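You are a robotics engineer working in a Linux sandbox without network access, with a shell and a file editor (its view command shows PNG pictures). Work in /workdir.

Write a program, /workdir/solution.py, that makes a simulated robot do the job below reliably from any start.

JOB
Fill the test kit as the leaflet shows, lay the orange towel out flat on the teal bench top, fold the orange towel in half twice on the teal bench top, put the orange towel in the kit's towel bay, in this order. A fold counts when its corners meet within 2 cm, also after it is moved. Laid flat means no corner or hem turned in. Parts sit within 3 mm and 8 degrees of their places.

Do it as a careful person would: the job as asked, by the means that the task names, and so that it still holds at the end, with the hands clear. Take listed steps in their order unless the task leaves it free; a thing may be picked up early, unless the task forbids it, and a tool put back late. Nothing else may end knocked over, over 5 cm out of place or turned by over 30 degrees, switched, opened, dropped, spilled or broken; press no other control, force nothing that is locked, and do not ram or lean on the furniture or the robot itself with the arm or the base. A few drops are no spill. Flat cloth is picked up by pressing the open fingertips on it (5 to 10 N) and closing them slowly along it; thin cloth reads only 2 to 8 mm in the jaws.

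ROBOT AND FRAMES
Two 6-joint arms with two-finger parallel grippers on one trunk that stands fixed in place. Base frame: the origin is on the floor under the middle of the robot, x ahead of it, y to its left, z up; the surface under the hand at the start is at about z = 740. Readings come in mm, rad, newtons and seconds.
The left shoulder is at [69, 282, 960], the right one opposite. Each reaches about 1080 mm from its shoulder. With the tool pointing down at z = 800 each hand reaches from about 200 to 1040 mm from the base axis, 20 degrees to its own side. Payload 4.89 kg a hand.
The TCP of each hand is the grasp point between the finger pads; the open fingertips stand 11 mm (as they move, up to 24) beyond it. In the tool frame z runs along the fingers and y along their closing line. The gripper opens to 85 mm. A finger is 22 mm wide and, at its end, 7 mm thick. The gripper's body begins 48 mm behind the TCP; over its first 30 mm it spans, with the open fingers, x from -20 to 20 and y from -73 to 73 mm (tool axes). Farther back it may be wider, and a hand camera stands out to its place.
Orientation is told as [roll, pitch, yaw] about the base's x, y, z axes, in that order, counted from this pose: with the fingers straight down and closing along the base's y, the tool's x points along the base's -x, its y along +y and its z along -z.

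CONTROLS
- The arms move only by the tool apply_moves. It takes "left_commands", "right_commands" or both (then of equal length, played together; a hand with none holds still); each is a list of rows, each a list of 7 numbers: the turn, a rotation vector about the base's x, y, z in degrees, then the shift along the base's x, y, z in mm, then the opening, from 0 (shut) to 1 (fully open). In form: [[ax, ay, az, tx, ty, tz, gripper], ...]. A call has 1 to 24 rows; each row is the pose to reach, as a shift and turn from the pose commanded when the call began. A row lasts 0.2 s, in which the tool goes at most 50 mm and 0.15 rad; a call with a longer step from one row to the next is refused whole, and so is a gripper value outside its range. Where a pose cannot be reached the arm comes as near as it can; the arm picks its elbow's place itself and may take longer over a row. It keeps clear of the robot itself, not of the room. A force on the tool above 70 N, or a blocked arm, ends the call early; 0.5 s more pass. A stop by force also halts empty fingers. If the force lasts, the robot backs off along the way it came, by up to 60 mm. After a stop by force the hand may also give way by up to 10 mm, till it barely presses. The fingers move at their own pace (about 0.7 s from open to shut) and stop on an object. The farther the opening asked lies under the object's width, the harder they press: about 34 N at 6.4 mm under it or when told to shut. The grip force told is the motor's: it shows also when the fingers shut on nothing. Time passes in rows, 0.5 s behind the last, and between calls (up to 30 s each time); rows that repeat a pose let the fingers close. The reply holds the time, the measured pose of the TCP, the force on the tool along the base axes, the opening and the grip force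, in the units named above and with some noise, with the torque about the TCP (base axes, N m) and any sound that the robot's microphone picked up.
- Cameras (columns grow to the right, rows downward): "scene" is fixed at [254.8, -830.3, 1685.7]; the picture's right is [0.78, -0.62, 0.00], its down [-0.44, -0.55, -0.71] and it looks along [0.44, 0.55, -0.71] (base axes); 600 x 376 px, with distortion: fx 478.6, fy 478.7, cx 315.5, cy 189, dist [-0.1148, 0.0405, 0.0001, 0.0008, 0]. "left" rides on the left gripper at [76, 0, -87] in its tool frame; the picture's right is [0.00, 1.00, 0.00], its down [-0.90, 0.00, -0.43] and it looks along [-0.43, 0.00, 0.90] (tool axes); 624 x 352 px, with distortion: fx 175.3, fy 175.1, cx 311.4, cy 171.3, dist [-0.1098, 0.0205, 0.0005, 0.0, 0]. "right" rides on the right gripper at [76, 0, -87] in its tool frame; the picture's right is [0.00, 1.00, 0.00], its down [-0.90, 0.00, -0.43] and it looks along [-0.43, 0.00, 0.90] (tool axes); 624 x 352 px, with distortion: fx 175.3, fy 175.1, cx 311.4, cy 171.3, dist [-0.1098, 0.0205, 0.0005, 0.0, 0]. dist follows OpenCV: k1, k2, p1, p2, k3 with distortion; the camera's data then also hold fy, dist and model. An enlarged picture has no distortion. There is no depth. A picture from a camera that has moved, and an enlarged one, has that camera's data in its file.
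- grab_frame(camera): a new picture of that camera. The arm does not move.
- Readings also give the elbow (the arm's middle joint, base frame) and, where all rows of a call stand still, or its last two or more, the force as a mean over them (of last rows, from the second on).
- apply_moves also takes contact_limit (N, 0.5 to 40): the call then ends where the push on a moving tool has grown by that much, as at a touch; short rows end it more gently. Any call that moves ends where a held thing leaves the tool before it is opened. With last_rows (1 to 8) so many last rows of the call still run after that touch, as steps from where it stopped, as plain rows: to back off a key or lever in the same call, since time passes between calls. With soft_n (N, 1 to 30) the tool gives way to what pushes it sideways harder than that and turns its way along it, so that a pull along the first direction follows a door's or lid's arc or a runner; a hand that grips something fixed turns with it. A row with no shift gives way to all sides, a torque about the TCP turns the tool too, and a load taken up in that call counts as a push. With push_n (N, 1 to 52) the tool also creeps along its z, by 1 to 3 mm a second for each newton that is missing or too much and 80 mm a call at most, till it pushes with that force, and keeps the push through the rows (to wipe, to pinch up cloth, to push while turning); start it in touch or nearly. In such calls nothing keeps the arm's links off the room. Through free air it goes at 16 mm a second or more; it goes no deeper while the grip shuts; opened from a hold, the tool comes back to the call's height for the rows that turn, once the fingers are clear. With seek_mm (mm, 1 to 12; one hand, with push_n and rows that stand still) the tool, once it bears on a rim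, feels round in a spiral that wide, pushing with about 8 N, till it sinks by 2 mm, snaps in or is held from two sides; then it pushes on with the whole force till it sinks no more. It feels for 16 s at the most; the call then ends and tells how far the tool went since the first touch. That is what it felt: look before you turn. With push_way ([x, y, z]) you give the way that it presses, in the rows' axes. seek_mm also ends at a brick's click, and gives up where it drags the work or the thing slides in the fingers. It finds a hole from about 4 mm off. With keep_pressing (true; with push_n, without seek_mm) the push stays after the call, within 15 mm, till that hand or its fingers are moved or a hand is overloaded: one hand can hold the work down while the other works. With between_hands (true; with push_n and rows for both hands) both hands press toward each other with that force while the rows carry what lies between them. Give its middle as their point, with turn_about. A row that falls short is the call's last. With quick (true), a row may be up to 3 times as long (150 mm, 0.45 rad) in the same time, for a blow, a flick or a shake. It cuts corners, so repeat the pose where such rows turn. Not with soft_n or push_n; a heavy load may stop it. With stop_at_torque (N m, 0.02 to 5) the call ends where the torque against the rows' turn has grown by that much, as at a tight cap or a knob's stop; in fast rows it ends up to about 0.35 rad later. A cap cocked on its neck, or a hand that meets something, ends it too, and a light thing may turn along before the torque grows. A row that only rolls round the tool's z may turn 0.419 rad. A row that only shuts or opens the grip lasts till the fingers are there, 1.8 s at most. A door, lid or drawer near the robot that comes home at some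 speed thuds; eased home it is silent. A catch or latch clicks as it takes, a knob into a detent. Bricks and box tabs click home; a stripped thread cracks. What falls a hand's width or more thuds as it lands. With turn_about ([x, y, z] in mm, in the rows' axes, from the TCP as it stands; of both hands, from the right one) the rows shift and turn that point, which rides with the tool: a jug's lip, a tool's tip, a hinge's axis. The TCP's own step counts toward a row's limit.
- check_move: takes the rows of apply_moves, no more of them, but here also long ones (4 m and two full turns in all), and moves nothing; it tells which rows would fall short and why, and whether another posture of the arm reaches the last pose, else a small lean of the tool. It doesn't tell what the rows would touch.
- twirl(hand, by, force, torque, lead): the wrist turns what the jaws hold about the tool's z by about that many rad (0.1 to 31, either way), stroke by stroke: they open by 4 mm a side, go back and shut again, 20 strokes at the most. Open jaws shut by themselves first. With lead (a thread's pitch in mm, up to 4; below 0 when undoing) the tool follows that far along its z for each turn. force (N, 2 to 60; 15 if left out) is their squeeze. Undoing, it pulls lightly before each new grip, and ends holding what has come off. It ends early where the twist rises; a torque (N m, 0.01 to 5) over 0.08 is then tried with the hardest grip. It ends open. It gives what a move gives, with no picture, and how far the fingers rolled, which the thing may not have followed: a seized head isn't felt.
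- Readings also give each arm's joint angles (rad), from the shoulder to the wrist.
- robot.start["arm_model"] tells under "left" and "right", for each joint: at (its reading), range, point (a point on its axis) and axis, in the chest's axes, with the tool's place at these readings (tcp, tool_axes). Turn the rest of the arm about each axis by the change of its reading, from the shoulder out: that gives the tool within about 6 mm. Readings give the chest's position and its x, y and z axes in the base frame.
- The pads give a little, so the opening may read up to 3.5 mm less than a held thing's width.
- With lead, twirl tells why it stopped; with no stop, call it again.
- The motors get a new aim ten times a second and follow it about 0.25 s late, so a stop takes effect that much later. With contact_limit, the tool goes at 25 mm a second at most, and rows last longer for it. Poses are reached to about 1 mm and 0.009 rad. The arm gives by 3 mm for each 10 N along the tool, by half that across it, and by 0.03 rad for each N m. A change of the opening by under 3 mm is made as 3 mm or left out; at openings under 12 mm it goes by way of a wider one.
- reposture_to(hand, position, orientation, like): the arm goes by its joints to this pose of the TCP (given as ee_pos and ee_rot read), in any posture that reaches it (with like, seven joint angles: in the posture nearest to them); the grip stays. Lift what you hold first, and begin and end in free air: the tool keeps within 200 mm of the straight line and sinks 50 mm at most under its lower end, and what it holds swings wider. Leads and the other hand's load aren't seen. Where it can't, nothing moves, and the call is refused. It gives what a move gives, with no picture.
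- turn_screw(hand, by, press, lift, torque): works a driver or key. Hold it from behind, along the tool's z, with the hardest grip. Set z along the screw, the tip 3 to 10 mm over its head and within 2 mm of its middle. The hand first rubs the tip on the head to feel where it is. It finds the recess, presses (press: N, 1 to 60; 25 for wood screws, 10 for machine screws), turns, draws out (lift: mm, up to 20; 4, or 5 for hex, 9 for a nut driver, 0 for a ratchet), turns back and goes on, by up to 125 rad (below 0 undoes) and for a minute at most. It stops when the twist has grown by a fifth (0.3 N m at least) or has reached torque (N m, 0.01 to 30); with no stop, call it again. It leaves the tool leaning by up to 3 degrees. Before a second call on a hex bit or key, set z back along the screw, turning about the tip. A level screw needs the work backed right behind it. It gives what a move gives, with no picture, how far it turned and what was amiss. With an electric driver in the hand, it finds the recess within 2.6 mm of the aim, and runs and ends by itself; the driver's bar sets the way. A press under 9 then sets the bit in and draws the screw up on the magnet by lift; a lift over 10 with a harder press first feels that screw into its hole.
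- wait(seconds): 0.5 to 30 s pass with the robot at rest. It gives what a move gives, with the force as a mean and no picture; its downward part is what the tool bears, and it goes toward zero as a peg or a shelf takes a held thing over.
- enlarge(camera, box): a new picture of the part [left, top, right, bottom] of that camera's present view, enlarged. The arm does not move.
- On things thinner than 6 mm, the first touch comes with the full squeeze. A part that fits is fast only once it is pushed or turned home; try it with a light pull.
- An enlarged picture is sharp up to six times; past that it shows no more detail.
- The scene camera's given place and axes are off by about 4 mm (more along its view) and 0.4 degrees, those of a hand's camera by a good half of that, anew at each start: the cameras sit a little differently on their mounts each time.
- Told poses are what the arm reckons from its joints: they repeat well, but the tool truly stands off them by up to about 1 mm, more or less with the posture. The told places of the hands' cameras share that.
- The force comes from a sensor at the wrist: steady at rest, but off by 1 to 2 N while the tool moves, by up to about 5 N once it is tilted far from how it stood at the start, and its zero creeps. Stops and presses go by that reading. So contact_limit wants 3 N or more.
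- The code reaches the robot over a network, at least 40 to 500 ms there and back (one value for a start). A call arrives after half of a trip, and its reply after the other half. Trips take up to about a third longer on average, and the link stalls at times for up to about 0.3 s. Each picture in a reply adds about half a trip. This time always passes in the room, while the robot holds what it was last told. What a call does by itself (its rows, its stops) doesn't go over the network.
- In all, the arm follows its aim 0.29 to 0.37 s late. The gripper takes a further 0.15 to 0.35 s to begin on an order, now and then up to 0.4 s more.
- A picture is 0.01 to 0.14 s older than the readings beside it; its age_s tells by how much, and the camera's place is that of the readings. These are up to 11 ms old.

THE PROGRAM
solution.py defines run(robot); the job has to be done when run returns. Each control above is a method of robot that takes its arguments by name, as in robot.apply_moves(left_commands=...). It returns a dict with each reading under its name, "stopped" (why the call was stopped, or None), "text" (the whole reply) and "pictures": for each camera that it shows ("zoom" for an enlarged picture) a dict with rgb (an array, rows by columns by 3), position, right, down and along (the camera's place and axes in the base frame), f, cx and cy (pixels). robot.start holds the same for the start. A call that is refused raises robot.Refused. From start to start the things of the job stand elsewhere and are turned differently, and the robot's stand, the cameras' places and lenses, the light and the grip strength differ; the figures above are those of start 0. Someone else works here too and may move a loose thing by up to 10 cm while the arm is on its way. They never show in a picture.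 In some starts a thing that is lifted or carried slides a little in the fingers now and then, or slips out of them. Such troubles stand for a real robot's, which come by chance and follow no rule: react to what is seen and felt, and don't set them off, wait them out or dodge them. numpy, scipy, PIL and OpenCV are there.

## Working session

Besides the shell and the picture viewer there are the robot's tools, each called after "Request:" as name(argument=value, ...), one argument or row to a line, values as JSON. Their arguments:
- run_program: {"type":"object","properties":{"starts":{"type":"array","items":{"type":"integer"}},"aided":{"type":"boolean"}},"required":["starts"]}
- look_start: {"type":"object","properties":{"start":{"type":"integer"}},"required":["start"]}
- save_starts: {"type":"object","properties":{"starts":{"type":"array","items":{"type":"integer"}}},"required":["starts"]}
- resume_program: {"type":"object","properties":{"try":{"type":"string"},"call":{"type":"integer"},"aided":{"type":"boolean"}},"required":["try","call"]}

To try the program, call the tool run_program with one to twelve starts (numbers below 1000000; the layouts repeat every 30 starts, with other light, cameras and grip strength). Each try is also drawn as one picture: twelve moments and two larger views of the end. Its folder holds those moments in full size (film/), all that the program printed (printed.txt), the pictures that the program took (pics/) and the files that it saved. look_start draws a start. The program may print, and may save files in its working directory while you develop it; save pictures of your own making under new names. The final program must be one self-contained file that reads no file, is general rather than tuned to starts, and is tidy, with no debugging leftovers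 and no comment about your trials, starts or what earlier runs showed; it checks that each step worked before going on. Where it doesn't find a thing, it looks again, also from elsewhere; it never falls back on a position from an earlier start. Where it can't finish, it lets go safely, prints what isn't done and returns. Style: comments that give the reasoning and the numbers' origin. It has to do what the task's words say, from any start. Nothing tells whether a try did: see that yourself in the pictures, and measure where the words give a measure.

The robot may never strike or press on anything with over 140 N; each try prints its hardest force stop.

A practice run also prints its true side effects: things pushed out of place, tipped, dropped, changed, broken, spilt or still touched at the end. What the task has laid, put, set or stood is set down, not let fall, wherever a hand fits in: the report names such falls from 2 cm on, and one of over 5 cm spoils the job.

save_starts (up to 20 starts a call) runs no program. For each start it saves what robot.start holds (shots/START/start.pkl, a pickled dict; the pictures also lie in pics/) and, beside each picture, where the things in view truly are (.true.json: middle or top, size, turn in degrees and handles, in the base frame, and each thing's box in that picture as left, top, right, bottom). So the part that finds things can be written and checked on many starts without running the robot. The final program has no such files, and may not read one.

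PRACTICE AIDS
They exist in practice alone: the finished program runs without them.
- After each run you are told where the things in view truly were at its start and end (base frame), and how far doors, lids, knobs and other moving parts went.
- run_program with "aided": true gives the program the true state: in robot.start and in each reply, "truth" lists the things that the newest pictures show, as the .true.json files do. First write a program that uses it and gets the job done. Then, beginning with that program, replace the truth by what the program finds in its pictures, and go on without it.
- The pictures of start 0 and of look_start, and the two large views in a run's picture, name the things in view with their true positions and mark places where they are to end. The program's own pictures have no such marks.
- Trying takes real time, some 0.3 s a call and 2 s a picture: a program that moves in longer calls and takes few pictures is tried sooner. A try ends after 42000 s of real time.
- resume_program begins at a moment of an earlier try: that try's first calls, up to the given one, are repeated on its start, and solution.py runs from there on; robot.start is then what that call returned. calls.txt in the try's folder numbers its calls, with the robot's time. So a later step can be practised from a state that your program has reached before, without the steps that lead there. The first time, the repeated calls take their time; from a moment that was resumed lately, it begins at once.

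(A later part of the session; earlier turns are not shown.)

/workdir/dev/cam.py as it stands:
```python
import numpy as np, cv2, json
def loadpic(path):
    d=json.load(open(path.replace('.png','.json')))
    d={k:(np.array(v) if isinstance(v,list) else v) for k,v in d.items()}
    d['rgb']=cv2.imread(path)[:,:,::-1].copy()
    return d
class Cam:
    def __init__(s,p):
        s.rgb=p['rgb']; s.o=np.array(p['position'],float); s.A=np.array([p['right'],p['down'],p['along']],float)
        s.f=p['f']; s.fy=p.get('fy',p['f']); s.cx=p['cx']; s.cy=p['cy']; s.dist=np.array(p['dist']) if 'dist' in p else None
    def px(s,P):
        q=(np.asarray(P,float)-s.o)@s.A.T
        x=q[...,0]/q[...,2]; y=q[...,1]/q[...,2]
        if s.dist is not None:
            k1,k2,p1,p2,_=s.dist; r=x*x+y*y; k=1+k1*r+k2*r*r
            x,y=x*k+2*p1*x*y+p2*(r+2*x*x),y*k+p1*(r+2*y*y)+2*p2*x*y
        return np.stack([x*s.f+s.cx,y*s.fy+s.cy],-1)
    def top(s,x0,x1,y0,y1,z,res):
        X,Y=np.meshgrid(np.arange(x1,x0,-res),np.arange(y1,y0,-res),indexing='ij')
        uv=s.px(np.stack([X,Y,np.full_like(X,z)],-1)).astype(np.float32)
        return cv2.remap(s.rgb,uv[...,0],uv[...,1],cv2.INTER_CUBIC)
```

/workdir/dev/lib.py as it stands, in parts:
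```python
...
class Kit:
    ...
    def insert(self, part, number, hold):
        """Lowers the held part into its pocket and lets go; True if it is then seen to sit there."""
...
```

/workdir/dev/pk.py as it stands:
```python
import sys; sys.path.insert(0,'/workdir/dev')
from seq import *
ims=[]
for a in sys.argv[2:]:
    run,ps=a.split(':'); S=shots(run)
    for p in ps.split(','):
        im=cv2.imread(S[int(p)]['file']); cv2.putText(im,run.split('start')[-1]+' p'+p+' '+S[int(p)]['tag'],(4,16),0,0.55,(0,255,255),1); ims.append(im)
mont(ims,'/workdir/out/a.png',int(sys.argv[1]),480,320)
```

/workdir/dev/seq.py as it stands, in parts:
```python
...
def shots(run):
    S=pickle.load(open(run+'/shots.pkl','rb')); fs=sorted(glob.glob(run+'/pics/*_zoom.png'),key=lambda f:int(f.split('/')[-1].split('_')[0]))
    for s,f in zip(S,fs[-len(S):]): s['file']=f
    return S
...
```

Request:
run_program(
  starts=[151,172,174,175,176,178,179,122,159,51,62,173],
  aided=true,
)

```text
start 151: the program ran to its end; ended at 509 s after 229 calls; force stops 0; side effects: none; picture: runs/031_start151/film.png
truly, at the start (base frame, mm): blue test gauge middle [652.0, 85.0, 755.0], turned 90.0 degrees; green test gauge middle [481.0, -119.0, 755.0], turned 121.0 degrees; red test gauge middle [544.0, -24.0, 755.0], turned -175.0 degrees; small test adapter middle [346.0, 92.0, 756.0], turned -11.0 degrees; test coupling middle [366.0, -61.0, 758.0], turned 129.0 degrees; medium test adapter middle [457.0, 152.0, 756.0], turned -38.0 degrees; test coupling middle [673.0, -120.0, 758.0], turned 51.0 degrees; large test adapter middle [436.0, -20.0, 756.0], turned -87.0 degrees; test coupling middle [429.0, 61.0, 758.0], turned 89.0 degrees; orange towel middle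 [522.0, 233.0, 755.0], its own corners [[570.0, 243.0, 741.0], [613.0, 189.0, 746.0], [436.0, 220.0, 741.0], [513.0, 322.0, 744.0]], 30% lying open; teal bench top top [650.0, 30.0, 740.0], turned -90.0 degrees; kit's towel bay top [572.0, -295.0, 744.0], turned -90.0 degrees; test kit leaflet middle [830.0, -135.0, 873.0], turned -88.0 degrees; test kit case middle [508.0, -295.0, 754.0], turned -90.0 degrees
truly, at the end (base frame, mm): blue test gauge middle [437.0, -231.0, 767.0], turned -93.0 degrees; green test gauge middle [436.0, -298.0, 767.0], turned -90.0 degrees; red test gauge middle [437.0, -367.0, 767.0], turned -93.0 degrees; small test adapter middle [372.0, -246.0, 768.0], turned -30.0 degrees; test coupling middle [371.0, -346.0, 770.0], turned 129.0 degrees; medium test adapter middle [373.0, -313.0, 768.0], turned -35.0 degrees; test coupling middle [372.0, -280.0, 770.0], turned 49.0 degrees; large test adapter middle [372.0, -380.0, 768.0], turned -94.0 degrees; test coupling middle [373.0, -214.0, 770.0], turned 89.0 degrees; orange towel middle [569.0, -292.0, 748.0], its own corners [[502.0, -219.0, 747.0], [501.0, -223.0, 746.0], [503.0, -218.0, 745.0], [500.0, -228.0, 751.0]], 27% lying open; teal bench top top [650.0, 30.0, 740.0], turned -90.0 degrees; kit's towel bay top [572.0, -299.0, 744.0], turned -90.0 degrees; test kit case middle [508.0, -299.0, 754.0], turned -90.0 degrees; test kit leaflet middle [830.0, -135.0, 873.0], turned -88.0 degrees
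Done: the kit is full, and the towel lies folded in its bay.
kit9@244 0.31 0.71 0.94b9 W W 0.95b3 F1 0.49[p10] P 0.48[p10] F2 0.25[g11] P 0.25[g16] ST 0.25[g12]

start 172: the program ran to its end; ended at 434 s after 220 calls; force stops 0; side effects: none; picture: runs/031_start172/film.png
truly, at the start (base frame, mm): blue test gauge middle [451.0, 51.0, 755.0], turned 83.0 degrees; green test gauge middle [622.0, 42.0, 755.0], turned -82.0 degrees; red test gauge middle [417.0, -82.0, 755.0], turned -111.0 degrees; small test adapter middle [546.0, -117.0, 756.0], turned -30.0 degrees; test coupling middle [609.0, -23.0, 758.0], turned -7.0 degrees; medium test adapter middle [506.0, 113.0, 756.0], turned -177.0 degrees; test coupling middle [698.0, 7.0, 758.0], turned 89.0 degrees; large test adapter middle [581.0, 139.0, 756.0], turned -146.0 degrees; test coupling middle [484.0, -125.0, 758.0], turned -73.0 degrees; orange towel middle [554.0, 281.0, 754.0], its own corners [[602.0, 308.0, 741.0], [664.0, 272.0, 752.0], [468.0, 220.0, 741.0], [534.0, 356.0, 750.0]], 34% lying open; teal bench top top [700.0, 30.0, 740.0], turned -90.0 degrees; kit's towel bay top [622.0, -295.0, 744.0], turned -90.0 degrees; test kit case middle [558.0, -295.0, 754.0], turned -90.0 degrees
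truly, at the end (base frame, mm): blue test gauge middle [487.0, -230.0, 767.0], turned -89.0 degrees; green test gauge middle [487.0, -297.0, 767.0], turned -92.0 degrees; red test gauge middle [488.0, -366.0, 767.0], turned -92.0 degrees; small test adapter middle [422.0, -245.0, 768.0], turned -31.0 degrees; test coupling middle [422.0, -280.0, 770.0], turned -7.0 degrees; medium test adapter middle [422.0, -313.0, 768.0], turned -149.0 degrees; test coupling middle [422.0, -215.0, 770.0], turned 89.0 degrees; large test adapter middle [422.0, -380.0, 768.0], turned -149.0 degrees; test coupling middle [422.0, -345.0, 770.0], turned -73.0 degrees; orange towel middle [618.0, -297.0, 748.0], its own corners [[554.0, -224.0, 746.0], [547.0, -228.0, 745.0], [553.0, -228.0, 749.0], [554.0, -227.0, 748.0]], 27% lying open; teal bench top top [700.0, 30.0, 740.0], turned -90.0 degrees; kit's towel bay top [622.0, -298.0, 744.0], turned -90.0 degrees; test kit case middle [558.0, -298.0, 754.0], turned -90.0 degrees; test kit leaflet middle [925.0, -143.0, 873.0], turned -87.0 degrees
Done: the kit is full, and the towel lies folded in its bay.
kit9@168 0.34 0.49 0.85 0.95b4 F1 0.49[p8] P 0.49[p11] F2 0.26[g9] P 0.26[g11] ST 0.26[g8]

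start 174: the program ran to its end; ended at 190 s after 103 calls; force stops 0; side effects: none; picture: runs/031_start174/film.png
truly, at the start (base frame, mm): blue test gauge middle [478.0, -119.0, 755.0], turned 145.0 degrees; green test gauge middle [703.0, -165.0, 755.0], turned -103.0 degrees; red test gauge middle [634.0, 53.0, 755.0], turned 87.0 degrees; small test adapter middle [571.0, -114.0, 756.0], turned -166.0 degrees; test coupling middle [529.0, 2.0, 758.0], turned 83.0 degrees; medium test adapter middle [360.0, -94.0, 756.0], turned 47.0 degrees; test coupling middle [555.0, -160.0, 758.0], turned 51.0 degrees; large test adapter middle [335.0, -246.0, 756.0], turned 175.0 degrees; test coupling middle [381.0, -142.0, 758.0], turned 54.0 degrees; orange towel middle [508.0, 194.0, 756.0], its own corners [[560.0, 216.0, 741.0], [606.0, 147.0, 752.0], [403.0, 174.0, 741.0], [533.0, 277.0, 758.0]], 32% lying open; teal bench top top [650.0, -70.0, 740.0], turned -90.0 degrees; kit's towel bay top [572.0, -395.0, 744.0], turned -90.0 degrees; test kit case middle [508.0, -395.0, 754.0], turned -90.0 degrees; test kit leaflet middle [877.0, -199.0, 873.0], turned -91.0 degrees
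truly, at the end (base frame, mm): blue test gauge middle [478.0, -119.0, 755.0], turned 145.0 degrees; green test gauge middle [440.0, -398.0, 767.0], turned -29.0 degrees; red test gauge middle [439.0, -466.0, 767.0], turned -88.0 degrees; small test adapter middle [571.0, -114.0, 756.0], turned -166.0 degrees; test coupling middle [529.0, 2.0, 758.0], turned 83.0 degrees; medium test adapter middle [360.0, -94.0, 756.0], turned 47.0 degrees; test coupling middle [558.0, -132.0, 758.0], turned 16.0 degrees; large test adapter middle [335.0, -246.0, 756.0], turned 175.0 degrees; test coupling middle [381.0, -142.0, 758.0], turned 54.0 degrees; orange towel middle [508.0, 194.0, 756.0], its own corners [[560.0, 216.0, 741.0], [606.0, 147.0, 752.0], [403.0, 174.0, 741.0], [533.0, 277.0, 758.0]], 32% lying open; teal bench top top [650.0, -70.0, 740.0], turned -90.0 degrees; kit's towel bay top [575.0, -398.0, 744.0], turned -91.0 degrees
Not done: no green part is to be seen on the bench. Pockets still empty: green, blue, large, medium, small, coupling, coupling, coupling. The towel is not stowed.

start 175: the program ran to its end; ended at 636 s after 264 calls; force stops 0; side effects: none; picture: runs/031_start175/film.png
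truly, at the start (base frame, mm): blue test gauge middle [516.0, -34.0, 755.0], turned -99.0 degrees; green test gauge middle [421.0, 14.0, 755.0], turned 86.0 degrees; red test gauge middle [625.0, -67.0, 755.0], turned -142.0 degrees; small test adapter middle [692.0, -116.0, 756.0], turned 11.0 degrees; test coupling middle [432.0, -48.0, 758.0], turned 21.0 degrees; medium test adapter middle [554.0, -136.0, 756.0], turned 21.0 degrees; test coupling middle [724.0, -60.0, 758.0], turned 123.0 degrees; large test adapter middle [669.0, 67.0, 756.0], turned 102.0 degrees; test coupling middle [722.0, -198.0, 758.0], turned 52.0 degrees; orange towel middle [523.0, 238.0, 757.0], its own corners [[567.0, 284.0, 741.0], [630.0, 237.0, 770.0], [461.0, 193.0, 741.0], [480.0, 314.0, 744.0]], 30% lying open; teal bench top top [650.0, -20.0, 740.0], turned -90.0 degrees; kit's towel bay top [572.0, -345.0, 744.0], turned -90.0 degrees; test kit case middle [508.0, -345.0, 754.0], turned -90.0 degrees; test kit leaflet middle [865.0, -103.0, 873.0], turned -92.0 degrees
truly, at the end (base frame, mm): blue test gauge middle [439.0, -277.0, 767.0], turned -92.0 degrees; green test gauge middle [438.0, -345.0, 767.0], turned -90.0 degrees; red test gauge middle [438.0, -412.0, 767.0], turned -93.0 degrees; small test adapter middle [374.0, -292.0, 768.0], turned 29.0 degrees; test coupling middle [373.0, -393.0, 770.0], turned 23.0 degrees; medium test adapter middle [374.0, -360.0, 768.0], turned 34.0 degrees; test coupling middle [374.0, -260.0, 770.0], turned 122.0 degrees; large test adapter middle [374.0, -426.0, 768.0], turned 93.0 degrees; test coupling middle [373.0, -327.0, 770.0], turned 50.0 degrees; orange towel middle [569.0, -342.0, 748.0], its own corners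 [[506.0, -274.0, 754.0], [505.0, -268.0, 746.0], [501.0, -271.0, 746.0], [500.0, -275.0, 745.0]], 27% lying open; teal bench top top [650.0, -20.0, 740.0], turned -90.0 degrees; kit's towel bay top [573.0, -345.0, 744.0], turned -90.0 degrees; test kit case middle [509.0, -345.0, 754.0], turned -90.0 degrees
Done: the kit is full, and the towel lies folded in its bay.
kit9@224 0.29 0.51 0.38 0.70 0.84 0.96b6 W 0.96b4 F1 0.50[p15] P 0.49[p20] F2 0.26[g12] P 0.25[g17] ST 0.26[g11]

start 176: the program ran to its end; ended at 424 s after 221 calls; force stops 0; side effects: none; picture: runs/031_start176/film.png
truly, at the start (base frame, mm): blue test gauge middle [490.0, -236.0, 755.0], turned 102.0 degrees; green test gauge middle [629.0, -215.0, 755.0], turned 165.0 degrees; red test gauge middle [695.0, -1.0, 755.0], turned 150.0 degrees; small test adapter middle [752.0, -231.0, 756.0], turned -140.0 degrees; test coupling middle [650.0, -108.0, 758.0], turned -48.0 degrees; medium test adapter middle [480.0, -32.0, 756.0], turned 52.0 degrees; test coupling middle [579.0, -124.0, 758.0], turned 132.0 degrees; large test adapter middle [602.0, -49.0, 756.0], turned 12.0 degrees; test coupling middle [679.0, -67.0, 758.0], turned -78.0 degrees; orange towel middle [586.0, 174.0, 756.0], its own corners [[629.0, 191.0, 741.0], [689.0, 174.0, 745.0], [513.0, 147.0, 741.0], [521.0, 223.0, 741.0]], 26% lying open; teal bench top top [750.0, -70.0, 740.0], turned -90.0 degrees; kit's towel bay top [672.0, -395.0, 744.0], turned -90.0 degrees; test kit case middle [608.0, -395.0, 754.0], turned -90.0 degrees
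truly, at the end (base frame, mm): blue test gauge middle [537.0, -327.0, 767.0], turned -88.0 degrees; green test gauge middle [537.0, -395.0, 767.0], turned -93.0 degrees; red test gauge middle [537.0, -463.0, 767.0], turned -91.0 degrees; small test adapter middle [472.0, -343.0, 768.0], turned -147.0 degrees; test coupling middle [473.0, -377.0, 770.0], turned -48.0 degrees; medium test adapter middle [472.0, -410.0, 768.0], turned 34.0 degrees; test coupling middle [472.0, -443.0, 770.0], turned 132.0 degrees; large test adapter middle [472.0, -477.0, 768.0], turned 29.0 degrees; test coupling middle [472.0, -311.0, 770.0], turned -78.0 degrees; orange towel middle [668.0, -399.0, 748.0], its own corners [[600.0, -329.0, 747.0], [601.0, -330.0, 745.0], [604.0, -330.0, 754.0], [600.0, -325.0, 748.0]], 27% lying open; teal bench top top [750.0, -70.0, 740.0], turned -90.0 degrees; kit's towel bay top [672.0, -395.0, 744.0], turned -90.0 degrees; test kit case middle [608.0, -395.0, 754.0], turned -90.0 degrees
Done: the kit is full, and the towel lies folded in its bay.
kit9@177 0.25 0.53 0.86 0.96b5 F1 0.50[p8] P 0.49[p19] F2 0.26[g12] P 0.26[g18] ST 0.26[g9]

start 178: the program ran to its end; ended at 465 s after 233 calls; force stops 0; side effects: none; picture: runs/031_start178/film.png
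truly, at the start (base frame, mm): blue test gauge middle [605.0, -160.0, 755.0], turned -133.0 degrees; green test gauge middle [671.0, -67.0, 755.0], turned 21.0 degrees; red test gauge middle [712.0, -158.0, 755.0], turned -133.0 degrees; small test adapter middle [566.0, 58.0, 756.0], turned 4.0 degrees; test coupling middle [461.0, -201.0, 758.0], turned -87.0 degrees; medium test adapter middle [495.0, -56.0, 756.0], turned -85.0 degrees; test coupling middle [521.0, -128.0, 758.0], turned -164.0 degrees; large test adapter middle [706.0, 29.0, 756.0], turned -46.0 degrees; test coupling middle [784.0, -58.0, 758.0], turned -15.0 degrees; orange towel middle [623.0, 195.0, 756.0], its own corners [[670.0, 216.0, 741.0], [726.0, 158.0, 745.0], [540.0, 176.0, 741.0], [605.0, 279.0, 762.0]], 31% lying open; teal bench top top [750.0, -20.0, 740.0], turned -90.0 degrees; kit's towel bay top [672.0, -345.0, 744.0], turned -90.0 degrees; test kit case middle [608.0, -345.0, 754.0], turned -90.0 degrees
truly, at the end (base frame, mm): blue test gauge middle [538.0, -276.0, 767.0], turned -91.0 degrees; green test gauge middle [537.0, -345.0, 767.0], turned -91.0 degrees; red test gauge middle [537.0, -412.0, 767.0], turned -93.0 degrees; small test adapter middle [473.0, -292.0, 768.0], turned 28.0 degrees; test coupling middle [473.0, -392.0, 770.0], turned -63.0 degrees; medium test adapter middle [472.0, -359.0, 768.0], turned -90.0 degrees; test coupling middle [472.0, -326.0, 770.0], turned -162.0 degrees; large test adapter middle [472.0, -426.0, 768.0], turned -30.0 degrees; test coupling middle [471.0, -260.0, 770.0], turned -15.0 degrees; orange towel middle [670.0, -339.0, 748.0], its own corners [[601.0, -266.0, 752.0], [601.0, -270.0, 749.0], [604.0, -266.0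, 745.0], [601.0, -276.0, 753.0]], 26% lying open; teal bench top top [750.0, -20.0, 740.0], turned -90.0 degrees; kit's towel bay top [672.0, -345.0, 744.0], turned -90.0 degrees; test kit case middle [608.0, -345.0, 754.0], turned -90.0 degrees; test kit leaflet middle [957.0, -168.0, 873.0], turned -83.0 degrees
Done: the kit is full, and the towel lies folded in its bay.
kit9@199 0.31 0.58 0.94b9 W W 0.94b8 W 0.95b2 F1 0.49[p12] P 0.49[p11] F2 0.25[g12] P 0.25[g18] ST 0.25[g13]

start 179: the program ran to its end; ended at 457 s after 229 calls; force stops 0; side effects: none; picture: runs/031_start179/film.png
truly, at the start (base frame, mm): blue test gauge middle [550.0, -109.0, 755.0], turned 51.0 degrees; green test gauge middle [702.0, -125.0, 755.0], turned -65.0 degrees; red test gauge middle [769.0, -219.0, 755.0], turned -39.0 degrees; small test adapter middle [518.0, -220.0, 756.0], turned -58.0 degrees; test coupling middle [663.0, -54.0, 758.0], turned -168.0 degrees; medium test adapter middle [818.0, -73.0, 756.0], turned -172.0 degrees; test coupling middle [721.0, 31.0, 758.0], turned 161.0 degrees; large test adapter middle [548.0, -26.0, 756.0], turned 90.0 degrees; test coupling middle [765.0, 34.0, 758.0], turned 128.0 degrees; orange towel middle [560.0, 190.0, 753.0], its own corners [[615.0, 186.0, 741.0], [666.0, 141.0, 741.0], [476.0, 190.0, 741.0], [459.0, 269.0, 771.0]], 36% lying open; teal bench top top [750.0, -70.0, 740.0], turned -90.0 degrees; kit's towel bay top [672.0, -395.0, 744.0], turned -90.0 degrees; test kit case middle [608.0, -395.0, 754.0], turned -90.0 degrees
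truly, at the end (base frame, mm): blue test gauge middle [537.0, -328.0, 767.0], turned -86.0 degrees; green test gauge middle [536.0, -395.0, 767.0], turned -89.0 degrees; red test gauge middle [537.0, -464.0, 767.0], turned -88.0 degrees; small test adapter middle [472.0, -344.0, 768.0], turned -34.0 degrees; test coupling middle [472.0, -443.0, 770.0], turned -168.0 degrees; medium test adapter middle [472.0, -410.0, 768.0], turned -150.0 degrees; test coupling middle [471.0, -377.0, 770.0], turned 161.0 degrees; large test adapter middle [472.0, -477.0, 768.0], turned 93.0 degrees; test coupling middle [473.0, -312.0, 770.0], turned 128.0 degrees; orange towel middle [671.0, -394.0, 749.0], its own corners [[600.0, -325.0, 753.0], [597.0, -325.0, 747.0], [602.0, -326.0, 745.0], [605.0, -331.0, 754.0]], 27% lying open; teal bench top top [750.0, -70.0, 740.0], turned -90.0 degrees; kit's towel bay top [672.0, -395.0, 744.0], turned -90.0 degrees; test kit case middle [608.0, -395.0, 754.0], turned -90.0 degrees
Done: the kit is full, and the towel lies folded in its bay.
kit9@183 0.35 0.59 0.84 0.96b5 W 0.96b3 F1 0.49[p6] P 0.48[p7] F2 0.25[g9] P 0.25[g21] ST 0.26[g12]

start 122: the program ran to its end; ended at 894 s after 379 calls; force stops 0; side effects: none; picture: runs/031_start122/film.png
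truly, at the start (base frame, mm): blue test gauge middle [578.0, -77.0, 755.0], turned 122.0 degrees; green test gauge middle [658.0, -162.0, 755.0], turned -70.0 degrees; red test gauge middle [707.0, -72.0, 755.0], turned -17.0 degrees; small test adapter middle [604.0, 123.0, 756.0], turned -89.0 degrees; test coupling middle [493.0, -144.0, 758.0], turned -46.0 degrees; medium test adapter middle [532.0, 9.0, 756.0], turned 16.0 degrees; test coupling middle [629.0, 22.0, 758.0], turned 11.0 degrees; large test adapter middle [432.0, -47.0, 756.0], turned -84.0 degrees; test coupling middle [635.0, 73.0, 758.0], turned 38.0 degrees; orange towel middle [518.0, 266.0, 756.0], its own corners [[581.0, 296.0, 741.0], [634.0, 237.0, 749.0], [456.0, 250.0, 741.0], [427.0, 374.0, 744.0]], 39% lying open; teal bench top top [700.0, -20.0, 740.0], turned -90.0 degrees; kit's towel bay top [622.0, -345.0, 744.0], turned -90.0 degrees; test kit case middle [558.0, -345.0, 754.0], turned -90.0 degrees; test kit leaflet middle [903.0, -209.0, 873.0], turned -87.0 degrees
truly, at the end (base frame, mm): blue test gauge middle [488.0, -278.0, 767.0], turned -92.0 degrees; green test gauge middle [488.0, -345.0, 767.0], turned -90.0 degrees; red test gauge middle [488.0, -413.0, 767.0], turned -90.0 degrees; small test adapter middle [422.0, -293.0, 768.0], turned -89.0 degrees; test coupling middle [423.0, -393.0, 770.0], turned -46.0 degrees; medium test adapter middle [422.0, -360.0, 768.0], turned 30.0 degrees; test coupling middle [423.0, -327.0, 770.0], turned 11.0 degrees; large test adapter middle [422.0, -426.0, 768.0], turned -90.0 degrees; test coupling middle [422.0, -260.0, 770.0], turned 66.0 degrees; orange towel middle [620.0, -340.0, 748.0], its own corners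 [[555.0, -271.0, 745.0], [551.0, -268.0, 747.0], [553.0, -268.0, 754.0], [554.0, -279.0, 752.0]], 27% lying open; teal bench top top [700.0, -20.0, 740.0], turned -90.0 degrees; kit's towel bay top [622.0, -345.0, 744.0], turned -90.0 degrees; test kit case middle [558.0, -345.0, 754.0], turned -90.0 degrees; test kit leaflet middle [903.0, -209.0, 873.0], turned -87.0 degrees
Done: the kit is full, and the towel lies folded in its bay.
kit9@286 0.39 0.39 0.50 0.68 0.79 0.89 0.90b34 0.95b31 W 0.96b29 FLIP 0.71 W 0.73 0.96b9 W 0.97b9 W 0.97b9 0.97b8 W 0.97b8 W 0.97b5 F1 0.50[p6] P 0.48[p7] F2 0.25[g11] P 0.25[g21] ST 0.26[g12]

start 159: the program ran to its end; ended at 464 s after 214 calls; force stops 0; side effects: none; picture: runs/031_start159/film.png
truly, at the start (base frame, mm): blue test gauge middle [586.0, -121.0, 755.0], turned -35.0 degrees; green test gauge middle [571.0, 12.0, 755.0], turned 15.0 degrees; red test gauge middle [691.0, -105.0, 755.0], turned -44.0 degrees; small test adapter middle [705.0, 8.0, 756.0], turned 56.0 degrees; test coupling middle [659.0, -252.0, 758.0], turned -150.0 degrees; medium test adapter middle [500.0, -74.0, 756.0], turned -52.0 degrees; test coupling middle [784.0, -225.0, 758.0], turned 83.0 degrees; large test adapter middle [497.0, -10.0, 756.0], turned -95.0 degrees; test coupling middle [591.0, -203.0, 758.0], turned -119.0 degrees; orange towel middle [577.0, 217.0, 757.0], its own corners [[630.0, 221.0, 741.0], [674.0, 156.0, 748.0], [469.0, 214.0, 741.0], [553.0, 301.0, 755.0]], 31% lying open; teal bench top top [750.0, -70.0, 740.0], turned -90.0 degrees; kit's towel bay top [672.0, -395.0, 744.0], turned -90.0 degrees; test kit case middle [608.0, -395.0, 754.0], turned -90.0 degrees
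truly, at the end (base frame, mm): blue test gauge middle [537.0, -327.0, 767.0], turned -88.0 degrees; green test gauge middle [536.0, -395.0, 767.0], turned -87.0 degrees; red test gauge middle [537.0, -463.0, 767.0], turned -90.0 degrees; small test adapter middle [472.0, -342.0, 768.0], turned 34.0 degrees; test coupling middle [472.0, -443.0, 770.0], turned -150.0 degrees; medium test adapter middle [472.0, -409.0, 768.0], turned -31.0 degrees; test coupling middle [473.0, -311.0, 770.0], turned 83.0 degrees; large test adapter middle [473.0, -476.0, 768.0], turned -89.0 degrees; test coupling middle [472.0, -378.0, 770.0], turned -119.0 degrees; orange towel middle [669.0, -386.0, 749.0], its own corners [[600.0, -314.0, 748.0], [599.0, -318.0, 746.0], [603.0, -319.0, 745.0], [601.0, -319.0, 753.0]], 27% lying open; teal bench top top [750.0, -70.0, 740.0], turned -90.0 degrees; kit's towel bay top [672.0, -395.0, 744.0], turned -90.0 degrees; test kit case middle [608.0, -395.0, 754.0], turned -90.0 degrees; test kit leaflet middle [952.0, -152.0, 873.0], turned -86.0 degrees
Done: the kit is full, and the towel lies folded in its bay.
kit9@207 0.31 0.65 0.96b6 W 0.96b3 F1 0.49[p7] P 0.49[p13] F2 0.25[g7] P 0.24[g20] ST 0.26[g8]

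start 51: the program ran to its end; ended at 406 s after 232 calls; force stops 0; side effects: none; picture: runs/031_start51/film.png
truly, at the start (base frame, mm): blue test gauge middle [493.0, 3.0, 755.0], turned -103.0 degrees; green test gauge middle [611.0, -31.0, 755.0], turned -89.0 degrees; red test gauge middle [784.0, 40.0, 755.0], turned -125.0 degrees; small test adapter middle [655.0, 164.0, 756.0], turned -105.0 degrees; test coupling middle [723.0, -28.0, 758.0], turned 9.0 degrees; medium test adapter middle [708.0, -136.0, 756.0], turned 102.0 degrees; test coupling middle [688.0, -80.0, 758.0], turned -13.0 degrees; large test adapter middle [644.0, 68.0, 756.0], turned -64.0 degrees; test coupling middle [505.0, 128.0, 758.0], turned 52.0 degrees; orange towel middle [593.0, 290.0, 755.0], its own corners [[645.0, 312.0, 741.0], [699.0, 249.0, 743.0], [484.0, 272.0, 741.0], [598.0, 368.0, 747.0]], 31% lying open; teal bench top top [750.0, 30.0, 740.0], turned -90.0 degrees; kit's towel bay top [672.0, -295.0, 744.0], turned -90.0 degrees; test kit case middle [608.0, -295.0, 754.0], turned -90.0 degrees
truly, at the end (base frame, mm): blue test gauge middle [538.0, -228.0, 767.0], turned -91.0 degrees; green test gauge middle [538.0, -295.0, 767.0], turned -95.0 degrees; red test gauge middle [538.0, -364.0, 767.0], turned -91.0 degrees; small test adapter middle [473.0, -245.0, 768.0], turned -89.0 degrees; test coupling middle [472.0, -278.0, 770.0], turned 9.0 degrees; medium test adapter middle [474.0, -311.0, 768.0], turned 89.0 degrees; test coupling middle [472.0, -344.0, 770.0], turned -13.0 degrees; large test adapter middle [473.0, -379.0, 768.0], turned -90.0 degrees; test coupling middle [473.0, -213.0, 770.0], turned 53.0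 degrees; orange towel middle [537.0, 422.0, 744.0], its own corners [[607.0, 350.0, 744.0], [609.0, 360.0, 743.0], [610.0, 354.0, 741.0], [605.0, 361.0, 748.0]], 27% lying open; teal bench top top [750.0, 30.0, 740.0], turned -90.0 degrees; kit's towel bay top [673.0, -295.0, 744.0], turned -90.0 degrees
Not done: the kit's case is not to be seen. The kit is full. The towel is not stowed.
kit9@200 0.30 0.64 0.95b7 W W 0.96b5 F1 0.50[p9] P 0.49[p9] F2 0.25[g12]

start 62: the program ran to its end; ended at 807 s after 326 calls; force stops 0; side effects: none; picture: runs/031_start62/film.png
truly, at the start (base frame, mm): blue test gauge middle [578.0, -77.0, 755.0], turned 122.0 degrees; green test gauge middle [658.0, -162.0, 755.0], turned -70.0 degrees; red test gauge middle [707.0, -72.0, 755.0], turned -17.0 degrees; small test adapter middle [604.0, 123.0, 756.0], turned -89.0 degrees; test coupling middle [493.0, -144.0, 758.0], turned -46.0 degrees; medium test adapter middle [532.0, 9.0, 756.0], turned 16.0 degrees; test coupling middle [629.0, 22.0, 758.0], turned 11.0 degrees; large test adapter middle [432.0, -47.0, 756.0], turned -84.0 degrees; test coupling middle [635.0, 73.0, 758.0], turned 38.0 degrees; orange towel middle [518.0, 266.0, 756.0], its own corners [[581.0, 296.0, 741.0], [634.0, 237.0, 749.0], [456.0, 250.0, 741.0], [427.0, 374.0, 744.0]], 39% lying open; teal bench top top [700.0, -20.0, 740.0], turned -90.0 degrees; kit's towel bay top [622.0, -345.0, 744.0], turned -90.0 degrees; test kit case middle [558.0, -345.0, 754.0], turned -90.0 degrees; test kit leaflet middle [903.0, -209.0, 873.0], turned -87.0 degrees
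truly, at the end (base frame, mm): blue test gauge middle [489.0, -277.0, 767.0], turned -95.0 degrees; green test gauge middle [488.0, -345.0, 767.0], turned -89.0 degrees; red test gauge middle [488.0, -413.0, 767.0], turned -90.0 degrees; small test adapter middle [423.0, -292.0, 768.0], turned -89.0 degrees; test coupling middle [424.0, -393.0, 770.0], turned -45.0 degrees; medium test adapter middle [424.0, -359.0, 768.0], turned 32.0 degrees; test coupling middle [423.0, -326.0, 770.0], turned 9.0 degrees; large test adapter middle [424.0, -427.0, 768.0], turned -88.0 degrees; test coupling middle [424.0, -260.0, 770.0], turned 35.0 degrees; orange towel middle [623.0, -343.0, 748.0], its own corners [[553.0, -269.0, 753.0], [553.0, -281.0, 752.0], [560.0, -267.0, 745.0], [557.0, -272.0, 751.0]], 28% lying open; teal bench top top [700.0, -20.0, 740.0], turned -90.0 degrees; kit's towel bay top [623.0, -344.0, 744.0], turned -90.0 degrees; test kit case middle [559.0, -344.0, 754.0], turned -90.0 degrees; test kit leaflet middle [903.0, -209.0, 873.0], turned -87.0 degrees
Done: the kit is full, and the towel lies folded in its bay.
kit9@221 0.39 0.66 0.95b16 W 0.96b16 FLIP 0.73 0.73 0.60 0.91b11 0.92b7 W 0.93b5 W 0.93b5 0.96b3 F1 0.50[p10] 0.50 0.95b6 W 0.96b3 F1 0.50[p14] P 0.49[p14] F2 0.26[g10] P 0.26[g20] ST 0.25[g17]

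start 173: the program ran to its end; ended at 493 s after 225 calls; force stops 0; side effects: none; picture: runs/031_start173/film.png
truly, at the start (base frame, mm): blue test gauge middle [717.0, 43.0, 755.0], turned 93.0 degrees; green test gauge middle [793.0, -233.0, 755.0], turned -23.0 degrees; red test gauge middle [745.0, -140.0, 755.0], turned 50.0 degrees; small test adapter middle [594.0, 27.0, 756.0], turned 160.0 degrees; test coupling middle [633.0, -158.0, 758.0], turned 30.0 degrees; medium test adapter middle [661.0, -104.0, 756.0], turned 41.0 degrees; test coupling middle [586.0, -27.0, 758.0], turned 2.0 degrees; large test adapter middle [457.0, -136.0, 756.0], turned -91.0 degrees; test coupling middle [615.0, -210.0, 758.0], turned -174.0 degrees; orange towel middle [630.0, 194.0, 755.0], its own corners [[684.0, 212.0, 741.0], [739.0, 153.0, 742.0], [552.0, 202.0, 741.0], [617.0, 267.0, 757.0]], 33% lying open; teal bench top top [750.0, -70.0, 740.0], turned -90.0 degrees; kit's towel bay top [672.0, -395.0, 744.0], turned -90.0 degrees; test kit case middle [608.0, -395.0, 754.0], turned -90.0 degrees; test kit leaflet middle [961.0, -172.0, 873.0], turned -88.0 degrees
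truly, at the end (base frame, mm): blue test gauge middle [538.0, -328.0, 767.0], turned -91.0 degrees; green test gauge middle [539.0, -397.0, 767.0], turned -87.0 degrees; red test gauge middle [538.0, -465.0, 767.0], turned -86.0 degrees; small test adapter middle [474.0, -344.0, 768.0], turned 152.0 degrees; test coupling middle [474.0, -379.0, 770.0], turned 29.0 degrees; medium test adapter middle [473.0, -412.0, 768.0], turned 29.0 degrees; test coupling middle [474.0, -313.0, 770.0], turned 3.0 degrees; large test adapter middle [472.0, -478.0, 768.0], turned -89.0 degrees; test coupling middle [473.0, -445.0, 770.0], turned -174.0 degrees; orange towel middle [671.0, -397.0, 748.0], its own corners [[605.0, -320.0, 750.0], [603.0, -324.0, 748.0], [610.0, -328.0, 745.0], [605.0, -328.0, 752.0]], 27% lying open; teal bench top top [750.0, -70.0, 740.0], turned -90.0 degrees; kit's towel bay top [674.0, -397.0, 744.0], turned -90.0 degrees; test kit case middle [610.0, -397.0, 754.0], turned -90.0 degrees; test kit leaflet middle [961.0, -172.0, 873.0], turned -88.0 degrees
Done: the kit is full, and the towel lies folded in its bay.
kit9@221 0.32 0.58 0.95b8 W W W 0.94b6 F1 0.49[p10] P 0.48[p10] F2 0.25[g12] P 0.25[g16] ST 0.26[g11]
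```

```bash
cd /workdir; cut -c1-210 runs/031_start174/log.txt | sed -n 28,150p
```

```text
locate_case 
  #17 t31.4 r97 n10 R[521.7, -393.8, 999.6] F[-0.3, -0.6, -0.6] w85.2  
  #18 pic5 right [[560, 216, 741], [606, 147, 752], [403, 174, 741], [533, 277, 758]] open 0.32 top 796.0
locate_case -> View
approach red 
survey red 
  #19 t35.0 r111 n8 R[585.8, -104.7, 1129.8] F[0.1, 0.2, 0.3] w85.2  
  #20 pic6 right [[560, 216, 741], [606, 147, 752], [403, 174, 741], [533, 277, 758]] open 0.32 top 796.0
  #21 t38.3 r121 n9 R[644.8, 72.6, 844.8] F[-0.3, -0.5, -0.1] w64.0  
  #22 pic7 right [[560, 216, 741], [606, 147, 752], [403, 174, 741], [533, 277, 758]] open 0.32 top 796.0
approach -> ('red', [646.4, 74.9], 314.0, 0, 740.0)
take ('red', [646.4, 74.9], 314.0, 0, 740.0) 58.0 
  #23 t40.5 r129 n4 R[646.3, 75.2, 799.3] F[-0.2, 0.6, -0.1] w64.0  
  #24 t42.3 r135 n1 contact_limit=5 R[646.5, 75.1, 777.4] F[-0.4, -0.2, 0.3] w64.0  
  #25 t44.5 r142 n1 R[646.6, 75.1, 777.7] F[-0.9, -0.6, 1.2] w51.1  
take -> 37.25
aim_at_pocket ('red', [646.4, 74.9], 314.0, 0, 740.0) 0 -120.0 37.25 
  #26 t50.4 r163 n24 R[403.3, -519.1, 833.4] F[-0.6, 1.1, -1.4] w51.1  
  #27 pic8 right [[560, 216, 741], [606, 147, 752], [403, 174, 741], [533, 277, 758]] open 0.32 top 796.0
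aim_at_pocket -> True
insert ('red', [646.4, 74.9], 314.0, 0, 740.0) 0 37.25 
  #28 t52.4 r173 n3 R[436.4, -462.3, 810.5] F[0.4, -1.2, -1.0] w51.1  
  #29 t54.8 r181 n7 contact_limit=4 R[436.8, -462.7, 790.2] F[-0.1, -0.2, 0.4] w51.1 stopped in row 7 (right hand): the force on the tool changed by as much as was asked; the commanded pose now l 
  #30 t56.3 r186 n1 R[436.3, -462.8, 790.2] F[0.3, -0.1, 0.1] w59.2  
  #31 t57.7 r191 n2 R[436.5, -462.8, 852.4] F[-0.1, -0.2, -0.6] w59.2  
  #32 pic9 right [[560, 216, 741], [606, 147, 752], [403, 174, 741], [533, 277, 758]] open 0.32 top 796.0
insert -> True
approach green 
  #33 t61.1 r199 n10 R[700.0, -166.2, 844.3] F[-0.1, 0.6, -0.2] w64.3  
  #34 pic10 right [[560, 216, 741], [606, 147, 752], [403, 174, 741], [533, 277, 758]] open 0.32 top 796.0
approach -> ('green', [702.0, -164.9], 122.0, 0, 740.0)
take ('green', [702.0, -164.9], 122.0, 0, 740.0) -50.0 
  #35 t62.8 r206 n1 R[701.3, -165.5, 799.6] F[-0.6, 0.5, -0.6] w64.3  
  #36 t64.7 r212 n1 contact_limit=5 R[701.3, -165.4, 777.7] F[-1.0, 0.3, -0.5] w64.3  
  #37 t66.8 r217 n1 R[701.3, -165.4, 777.6] F[-1.0, 0.4, -0.5] w0.0  
  #38 t68.8 r221 n1 R[701.3, -165.4, 777.6] F[-1.0, 0.5, -0.6] w66.0  
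  #39 t70.1 r224 n2 R[701.0, -165.4, 844.7] F[-0.1, -0.1, -0.5] w66.0  
stand_up ('green', [702.0, -164.9], 122.0, 0, 740.0) 
examine ('green', [702.0, -164.9], 122.0, 0, 740.0) 
  #40 t72.2 r230 n6 R[701.2, -241.3, 869.6] F[0.1, 0.2, -0.4] w40.0  
  #41 pic11 right [[560, 216, 741], [606, 147, 752], [403, 174, 741], [533, 277, 758]] open 0.32 top 796.0
examine -> [None, 'View']
approach green 
survey green 
  #42 t76.2 r241 n12 R[585.0, -104.8, 1129.8] F[-0.2, -0.3, -0.8] w85.2  
  #43 pic12 right [[560, 216, 741], [606, 147, 752], [403, 174, 741], [533, 277, 758]] open 0.32 top 796.0
  #44 t79.4 r251 n8 R[701.7, -97.7, 844.6] F[-0.7, 0.2, 0.0] w64.3  
  #45 pic13 right [[560, 216, 741], [606, 147, 752], [403, 174, 741], [533, 277, 758]] open 0.32 top 796.0
approach -> ('green', [702.4, -96.4], 122.0, 0, 740.0)
take ('green', [702.4, -96.4], 122.0, 0, 740.0) -8.0 
  #46 t81.2 r257 n1 R[702.0, -96.5, 799.9] F[-0.3, 0.2, 0.0] w64.3  
  #47 t83.1 r261 n1 contact_limit=5 R[702.0, -96.5, 777.2] F[0.0, 0.2, 0.1] w64.3  
  #48 t85.5 r269 n1 R[702.0, -96.5, 777.3] F[-0.8, 0.3, 0.1] w51.6  
take -> 37.25
aim_at_pocket ('green', [702.4, -96.4], 122.0, 0, 740.0) 1 6.0 37.25 
  #49 t88.4 r279 n12 R[539.1, -330.9, 833.1] F[0.5, -0.1, -0.1] w22.1 stopped in row 11 (right hand): the held thing left the tool; the commanded pose is now the measured one 
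aim_at_pocket -> False
clear_case 
locate_case 
  #50 t90.2 r284 n4 R[521.9, -394.6, 1000.0] F[0.4, 0.7, 0.2] w85.2  
  #51 pic14 right [[560, 216, 741], [606, 147, 752], [403, 174, 741], [533, 277, 758]] open 0.32 top 796.0
locate_case -> View
approach green 
survey green 
  #52 t93.9 r295 n8 R[586.1, -105.5, 1130.3] F[0.2, -0.9, 0.0] w85.2  
  #53 pic15 right [[560, 216, 741], [606, 147, 752], [403, 174, 741], [533, 277, 758]] open 0.32 top 796.0
  #54 t97.2 r305 n8 R[586.6, -242.2, 845.1] F[0.2, -0.3, -0.6] w64.0  
  #55 pic16 right [[560, 216, 741], [606, 147, 752], [403, 174, 741], [533, 277, 758]] open 0.32 top 796.0
approach -> ('green', [588.2, -241.6], 196.0, 0, 740.0)
take ('green', [588.2, -241.6], 196.0, 0, 740.0) 56.0 
  #56 t99.5 r312 n4 R[588.3, -241.4, 799.9] F[0.6, 0.1, 0.1] w64.0  
  #57 t101.3 r317 n1 contact_limit=5 R[588.0, -241.2, 777.5] F[-0.1, 0.2, -0.4] w64.0  
  #58 t103.6 r325 n1 R[587.9, -241.3, 777.8] F[-0.4, 0.5, -0.1] w51.6  
take -> 37.25
aim_at_pocket ('green', [588.2, -241.6], 196.0, 0, 740.0) 1 -6.0 37.25 
  #59 t105.9 r334 n10 R[530.3, -347.8, 833.5] F[-0.7, 0.1, -0.5] w12.0 stopped in row 8 (right hand): the held thing left the tool; the commanded pose is now the measured one 
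aim_at_pocket -> False
clear_case 
locate_case 
  #60 t107.6 r338 n4 R[521.4, -396.1, 999.7] F[-0.6, 0.6, -0.8] w85.2  
  #61 pic17 right
locate_case -> View
approach green 
survey green 
  #62 t111.2 r350 n8 R[586.1, -105.1, 1130.2] F[-0.4, 0.0, -0.4] w85.2  
  #63 pic18 right
  #64 t114.3 r357 n8 R[571.4, -185.4, 845.4] F[0.2, 0.1, 0.4] w64.3  
  #65 pic19 right
approach -> ('green', [568.2, -186.2], None, 0, 740.0)
take ('green', [568.2, -186.2], None, 0, 740.0) -18.0 
  #66 t116.3 r364 n3 R[568.7, -186.5, 799.0] F[0.3, -0.2, 0.4] w64.3  
  #67 t118.2 r369 n1 contact_limit=5 R[568.8, -186.4, 777.4] F[-0.4, 0.2, 0.1] w64.3  
  #68 t120.5 r376 n1 R[568.3, -186.5, 777.7] F[0.2, -0.1, 0.2] w52.0  
take -> 37.25
aim_at_pocket ('green', [568.2, -186.2], None, 0, 740.0) 1 -6.0 37.25 
  #69 t123.2 r386 n9 R[499.8, -402.2, 833.5] F[0.0, 0.6, -1.5] w52.0  
  #70 pic20 right [[560, 216, 741], [606, 147, 752], [403, 174, 741], [533, 277, 758]] open 0.32 top 796.0
aim_at_pocket -> True
insert ('green', [568.2, -186.2], None, 0, 740.0) 1 37.25 
  #71 t125.2 r395 n3 R[436.0, -395.3, 810.2] F[0.7, -0.9, -1.1] w52.0  
  #72 t127.0 r401 n7 contact_limit=4 R[437.1, -395.4, 801.9] F[0.7, 0.2, 0.2] w52.0 stopped in row 5 (right hand): the force on the tool changed by as much as was asked; the commanded pose now l 
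  #73 t128.7 r410 n4 push_n=6 R[437.0, -395.2, 801.8] F[-0.4, 1.0, 2.5] w52.0  
  #74 t138.3 r454 n4 push_n=6 seek_mm=4 R[434.3, -396.7, 790.4] F[-0.1, 0.4, -0.1] w52.0 stopped in row 4 (right hand): it sank and bears again, or is held from two sides; the commanded pose is now t 
  #75 t140.1 r462 n1 R[434.5, -396.7, 790.4] F[0.2, 0.1, -0.4] w58.8  
  #76 t141.4 r465 n2 R[434.1, -396.7, 852.0] F[-0.4, 0.0, -0.2] w58.8  
  #77 pic21 right [[560, 216, 741], [606, 147, 752], [403, 174, 741], [533, 277, 758]] open 0.32 top 796.0
insert -> False
clear_case 
locate_case 
  #78 t143.8 r471 n5 R[522.5, -396.0, 999.7] F[0.2, -0.8, -0.7] w84.8  
  #79 pic22 right [[560, 216, 741], [606, 147, 752], [403, 174, 741], [533, 277, 758]] open 0.32 top 796.0
locate_case -> View
approach green 
survey green 
  #80 t148.2 r483 n8 R[588.7, -107.7, 1129.8] F[-0.5, 0.0, 0.0] w84.8  
  #81 pic23 right [[560, 216, 741], [606, 147, 752], [403, 174, 741], [533, 277, 758]] open 0.32 top 796.0
  #82 t151.7 r493 n4 R[668.2, -216.4, 1130.2] F[-0.5, -0.4, -0.7] w84.8  
  #83 pic24 right [[560, 216, 741], [606, 147, 752], [403, 174, 741], [533, 277, 758]] open 0.32 top 796.0
  #84 t155.9 r505 n8 R[558.9, 62.9, 1130.0] F[0.2, -0.4, -0.3] w84.8  
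  #85 pic25 right [[560, 216, 741], [606, 147, 752], [403, 174, 741], [533, 277, 758]] open 0.32 top 796.0
  #86 t160.7 r517 n11 R[589.3, -396.7, 1129.8] F[-0.6, 0.0, -0.3] w84.8  
  #87 pic26 right [[560, 216, 741], [606, 147, 752], [403, 174, 741], [533, 277, 758]] open 0.32 top 796.0
  #88 t164.9 r529 n8 R[479.2, -107.2, 1130.0] F[-0.2, -0.9, -0.3] w84.8  
```

```bash
cd /workdir; grep -n "locate_case\|clear_case\|pic\|Not done" runs/031_start51/log.txt | tail -30 | cut -c1-120
```

```text
210:  #127 pic36 right [[645, 312, 741], [699, 249, 743], [484, 272, 741], [598, 368, 747]] open 0.31 top 803.0
219:  #132 pic37 right [[645, 312, 741], [699, 249, 743], [484, 272, 741], [598, 368, 747]] open 0.31 top 803.0
226:  #137 pic38 right [[645, 312, 741], [699, 249, 743], [484, 272, 741], [598, 368, 747]] open 0.31 top 803.0
228:clear_case 
229:locate_case 
231:  #139 pic39 right [[645, 312, 741], [699, 249, 743], [484, 272, 741], [598, 368, 747]] open 0.31 top 803.0
233:  #141 pic40 right [[645, 312, 741], [699, 249, 743], [484, 272, 741], [598, 368, 747]] open 0.31 top 803.0
235:  #143 pic41 right [[645, 312, 741], [699, 249, 743], [484, 272, 741], [598, 368, 747]] open 0.31 top 803.0
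237:  #145 pic42 right [[645, 312, 741], [699, 249, 743], [484, 272, 741], [598, 368, 747]] open 0.31 top 803.0
238:locate_case -> View
241:  #147 pic43 left [[645, 312, 741], [699, 249, 743], [484, 272, 741], [598, 368, 747]] open 0.31 top 803.0
243:  #149 pic44 left [[645, 312, 741], [699, 249, 743], [484, 272, 741], [598, 368, 747]] open 0.31 top 803.0
245:  #151 pic45 left [[645, 312, 741], [699, 249, 743], [484, 272, 741], [598, 368, 747]] open 0.31 top 803.0
247:  #153 pic46 left [[645, 312, 741], [699, 249, 743], [484, 272, 741], [598, 368, 747]] open 0.31 top 803.0
252:  #155 pic47 left [[645, 312, 741], [699, 249, 743], [484, 272, 741], [598, 368, 747]] open 0.31 top 803.0
270:  #167 pic48 right [[763, 26, 741], [723, -136, 751], [463, -73, 741], [472, 75, 741]] open 0.66 top 775.0
288:  #179 pic49 left [[732, 338, 741], [727, 50, 741], [439, 50, 741], [439, 335, 742]] open 0.98 top 748.0
302:  #189 pic50 left [[722, 328, 741], [716, 39, 741], [423, 32, 741], [429, 327, 742]] open 1.0 top 747.0
319:  #199 pic51 left [[608, 418, 743], [601, 124, 747], [601, 117, 741], [603, 413, 741]] open 0.51 top 751.0
322:pick_up ('Q', [150.0, 300.0, 147.0, 297.0], [2.0, 4.2, 2.7, 1.8], 3.5) 90 31.0 12.0 1.5 
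333:  #207 pic52 left [[605, 654, 729], [609, 365, 746], [610, 357, 741], [600, 648, 727]] open 0.52 top 747.0
343:pick_up -> [('Q', [293.0, 145.0, 297.0, 151.0], [3.8, 1.6, 2.3, 1.0], 3.6), [545.9, 637.5], -269.23]
345:  #215 pic53 left [[605, 526, 878], [609, 368, 747], [610, 360, 741], [600, 530, 870]] open 0.32 top 878.0
352:  #220 pic54 left [[607, 350, 744], [609, 360, 743], [610, 354, 741], [605, 361, 748]] open 0.27 top 757.0
355:locate_case 
357:  #222 pic55 right [[607, 350, 744], [609, 360, 743], [610, 354, 741], [605, 361, 748]] open 0.27 top 757.0
359:  #224 pic56 right [[607, 350, 744], [609, 360, 743], [610, 354, 741], [605, 361, 748]] open 0.27 top 757.0
361:  #226 pic57 right [[607, 350, 744], [609, 360, 743], [610, 354, 741], [605, 361, 748]] open 0.27 top 757.0
363:  #228 pic58 right [[607, 350, 744], [609, 360, 743], [610, 354, 741], [605, 361, 748]] open 0.27 top 757.0
365:  #230 pic59 right [[607, 350, 744], [609, 360, 743], [610, 354, 741], [605, 361, 748]] open 0.27 top 757.0
```

```bash
cd /workdir; python3 dev/pk.py 3 runs/031_start174:19,20,21,22 runs/031_start51:39,40,42,55,38; python3 - <<'E'
import sys; sys.path.insert(0,'/workdir/dev')
from seq import *
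S=shots('runs/031_start174')
for n in (10,13,16,17,18,19,20,21,22):
    print(n,[(t['name'],t['centre'],t['yaw'],t['tilt']) for t in S[n]['truth'] if t['name'] in('green test gauge','test kit case')])
E
```

```text
10 [('green test gauge', [703.0, -165.0, 755.0], -103.0, 0), ('test kit case', [508.0, -395.0, 754.0], -90.0, 0)]
13 [('green test gauge', [704.0, -96.0, 755.0], -104.0, 0), ('test kit case', [508.0, -395.0, 754.0], -90.0, 0)]
16 [('green test gauge', [589.0, -242.0, 755.0], -29.0, 0), ('test kit case', [508.0, -397.0, 754.0], -91.0, 0)]
17 []
18 []
19 []
20 [('green test gauge', [505.0, -403.0, 811.0], -29.0, 180), ('test kit case', [508.0, -397.0, 754.0], -91.0, 0)]
21 [('green test gauge', [440.0, -398.0, 767.0], -29.0, 180), ('test kit case', [511.0, -398.0, 754.0], -91.0, 0)]
22 [('green test gauge', [440.0, -398.0, 767.0], -29.0, 180), ('test kit case', [511.0, -398.0, 754.0], -91.0, 0)]
```

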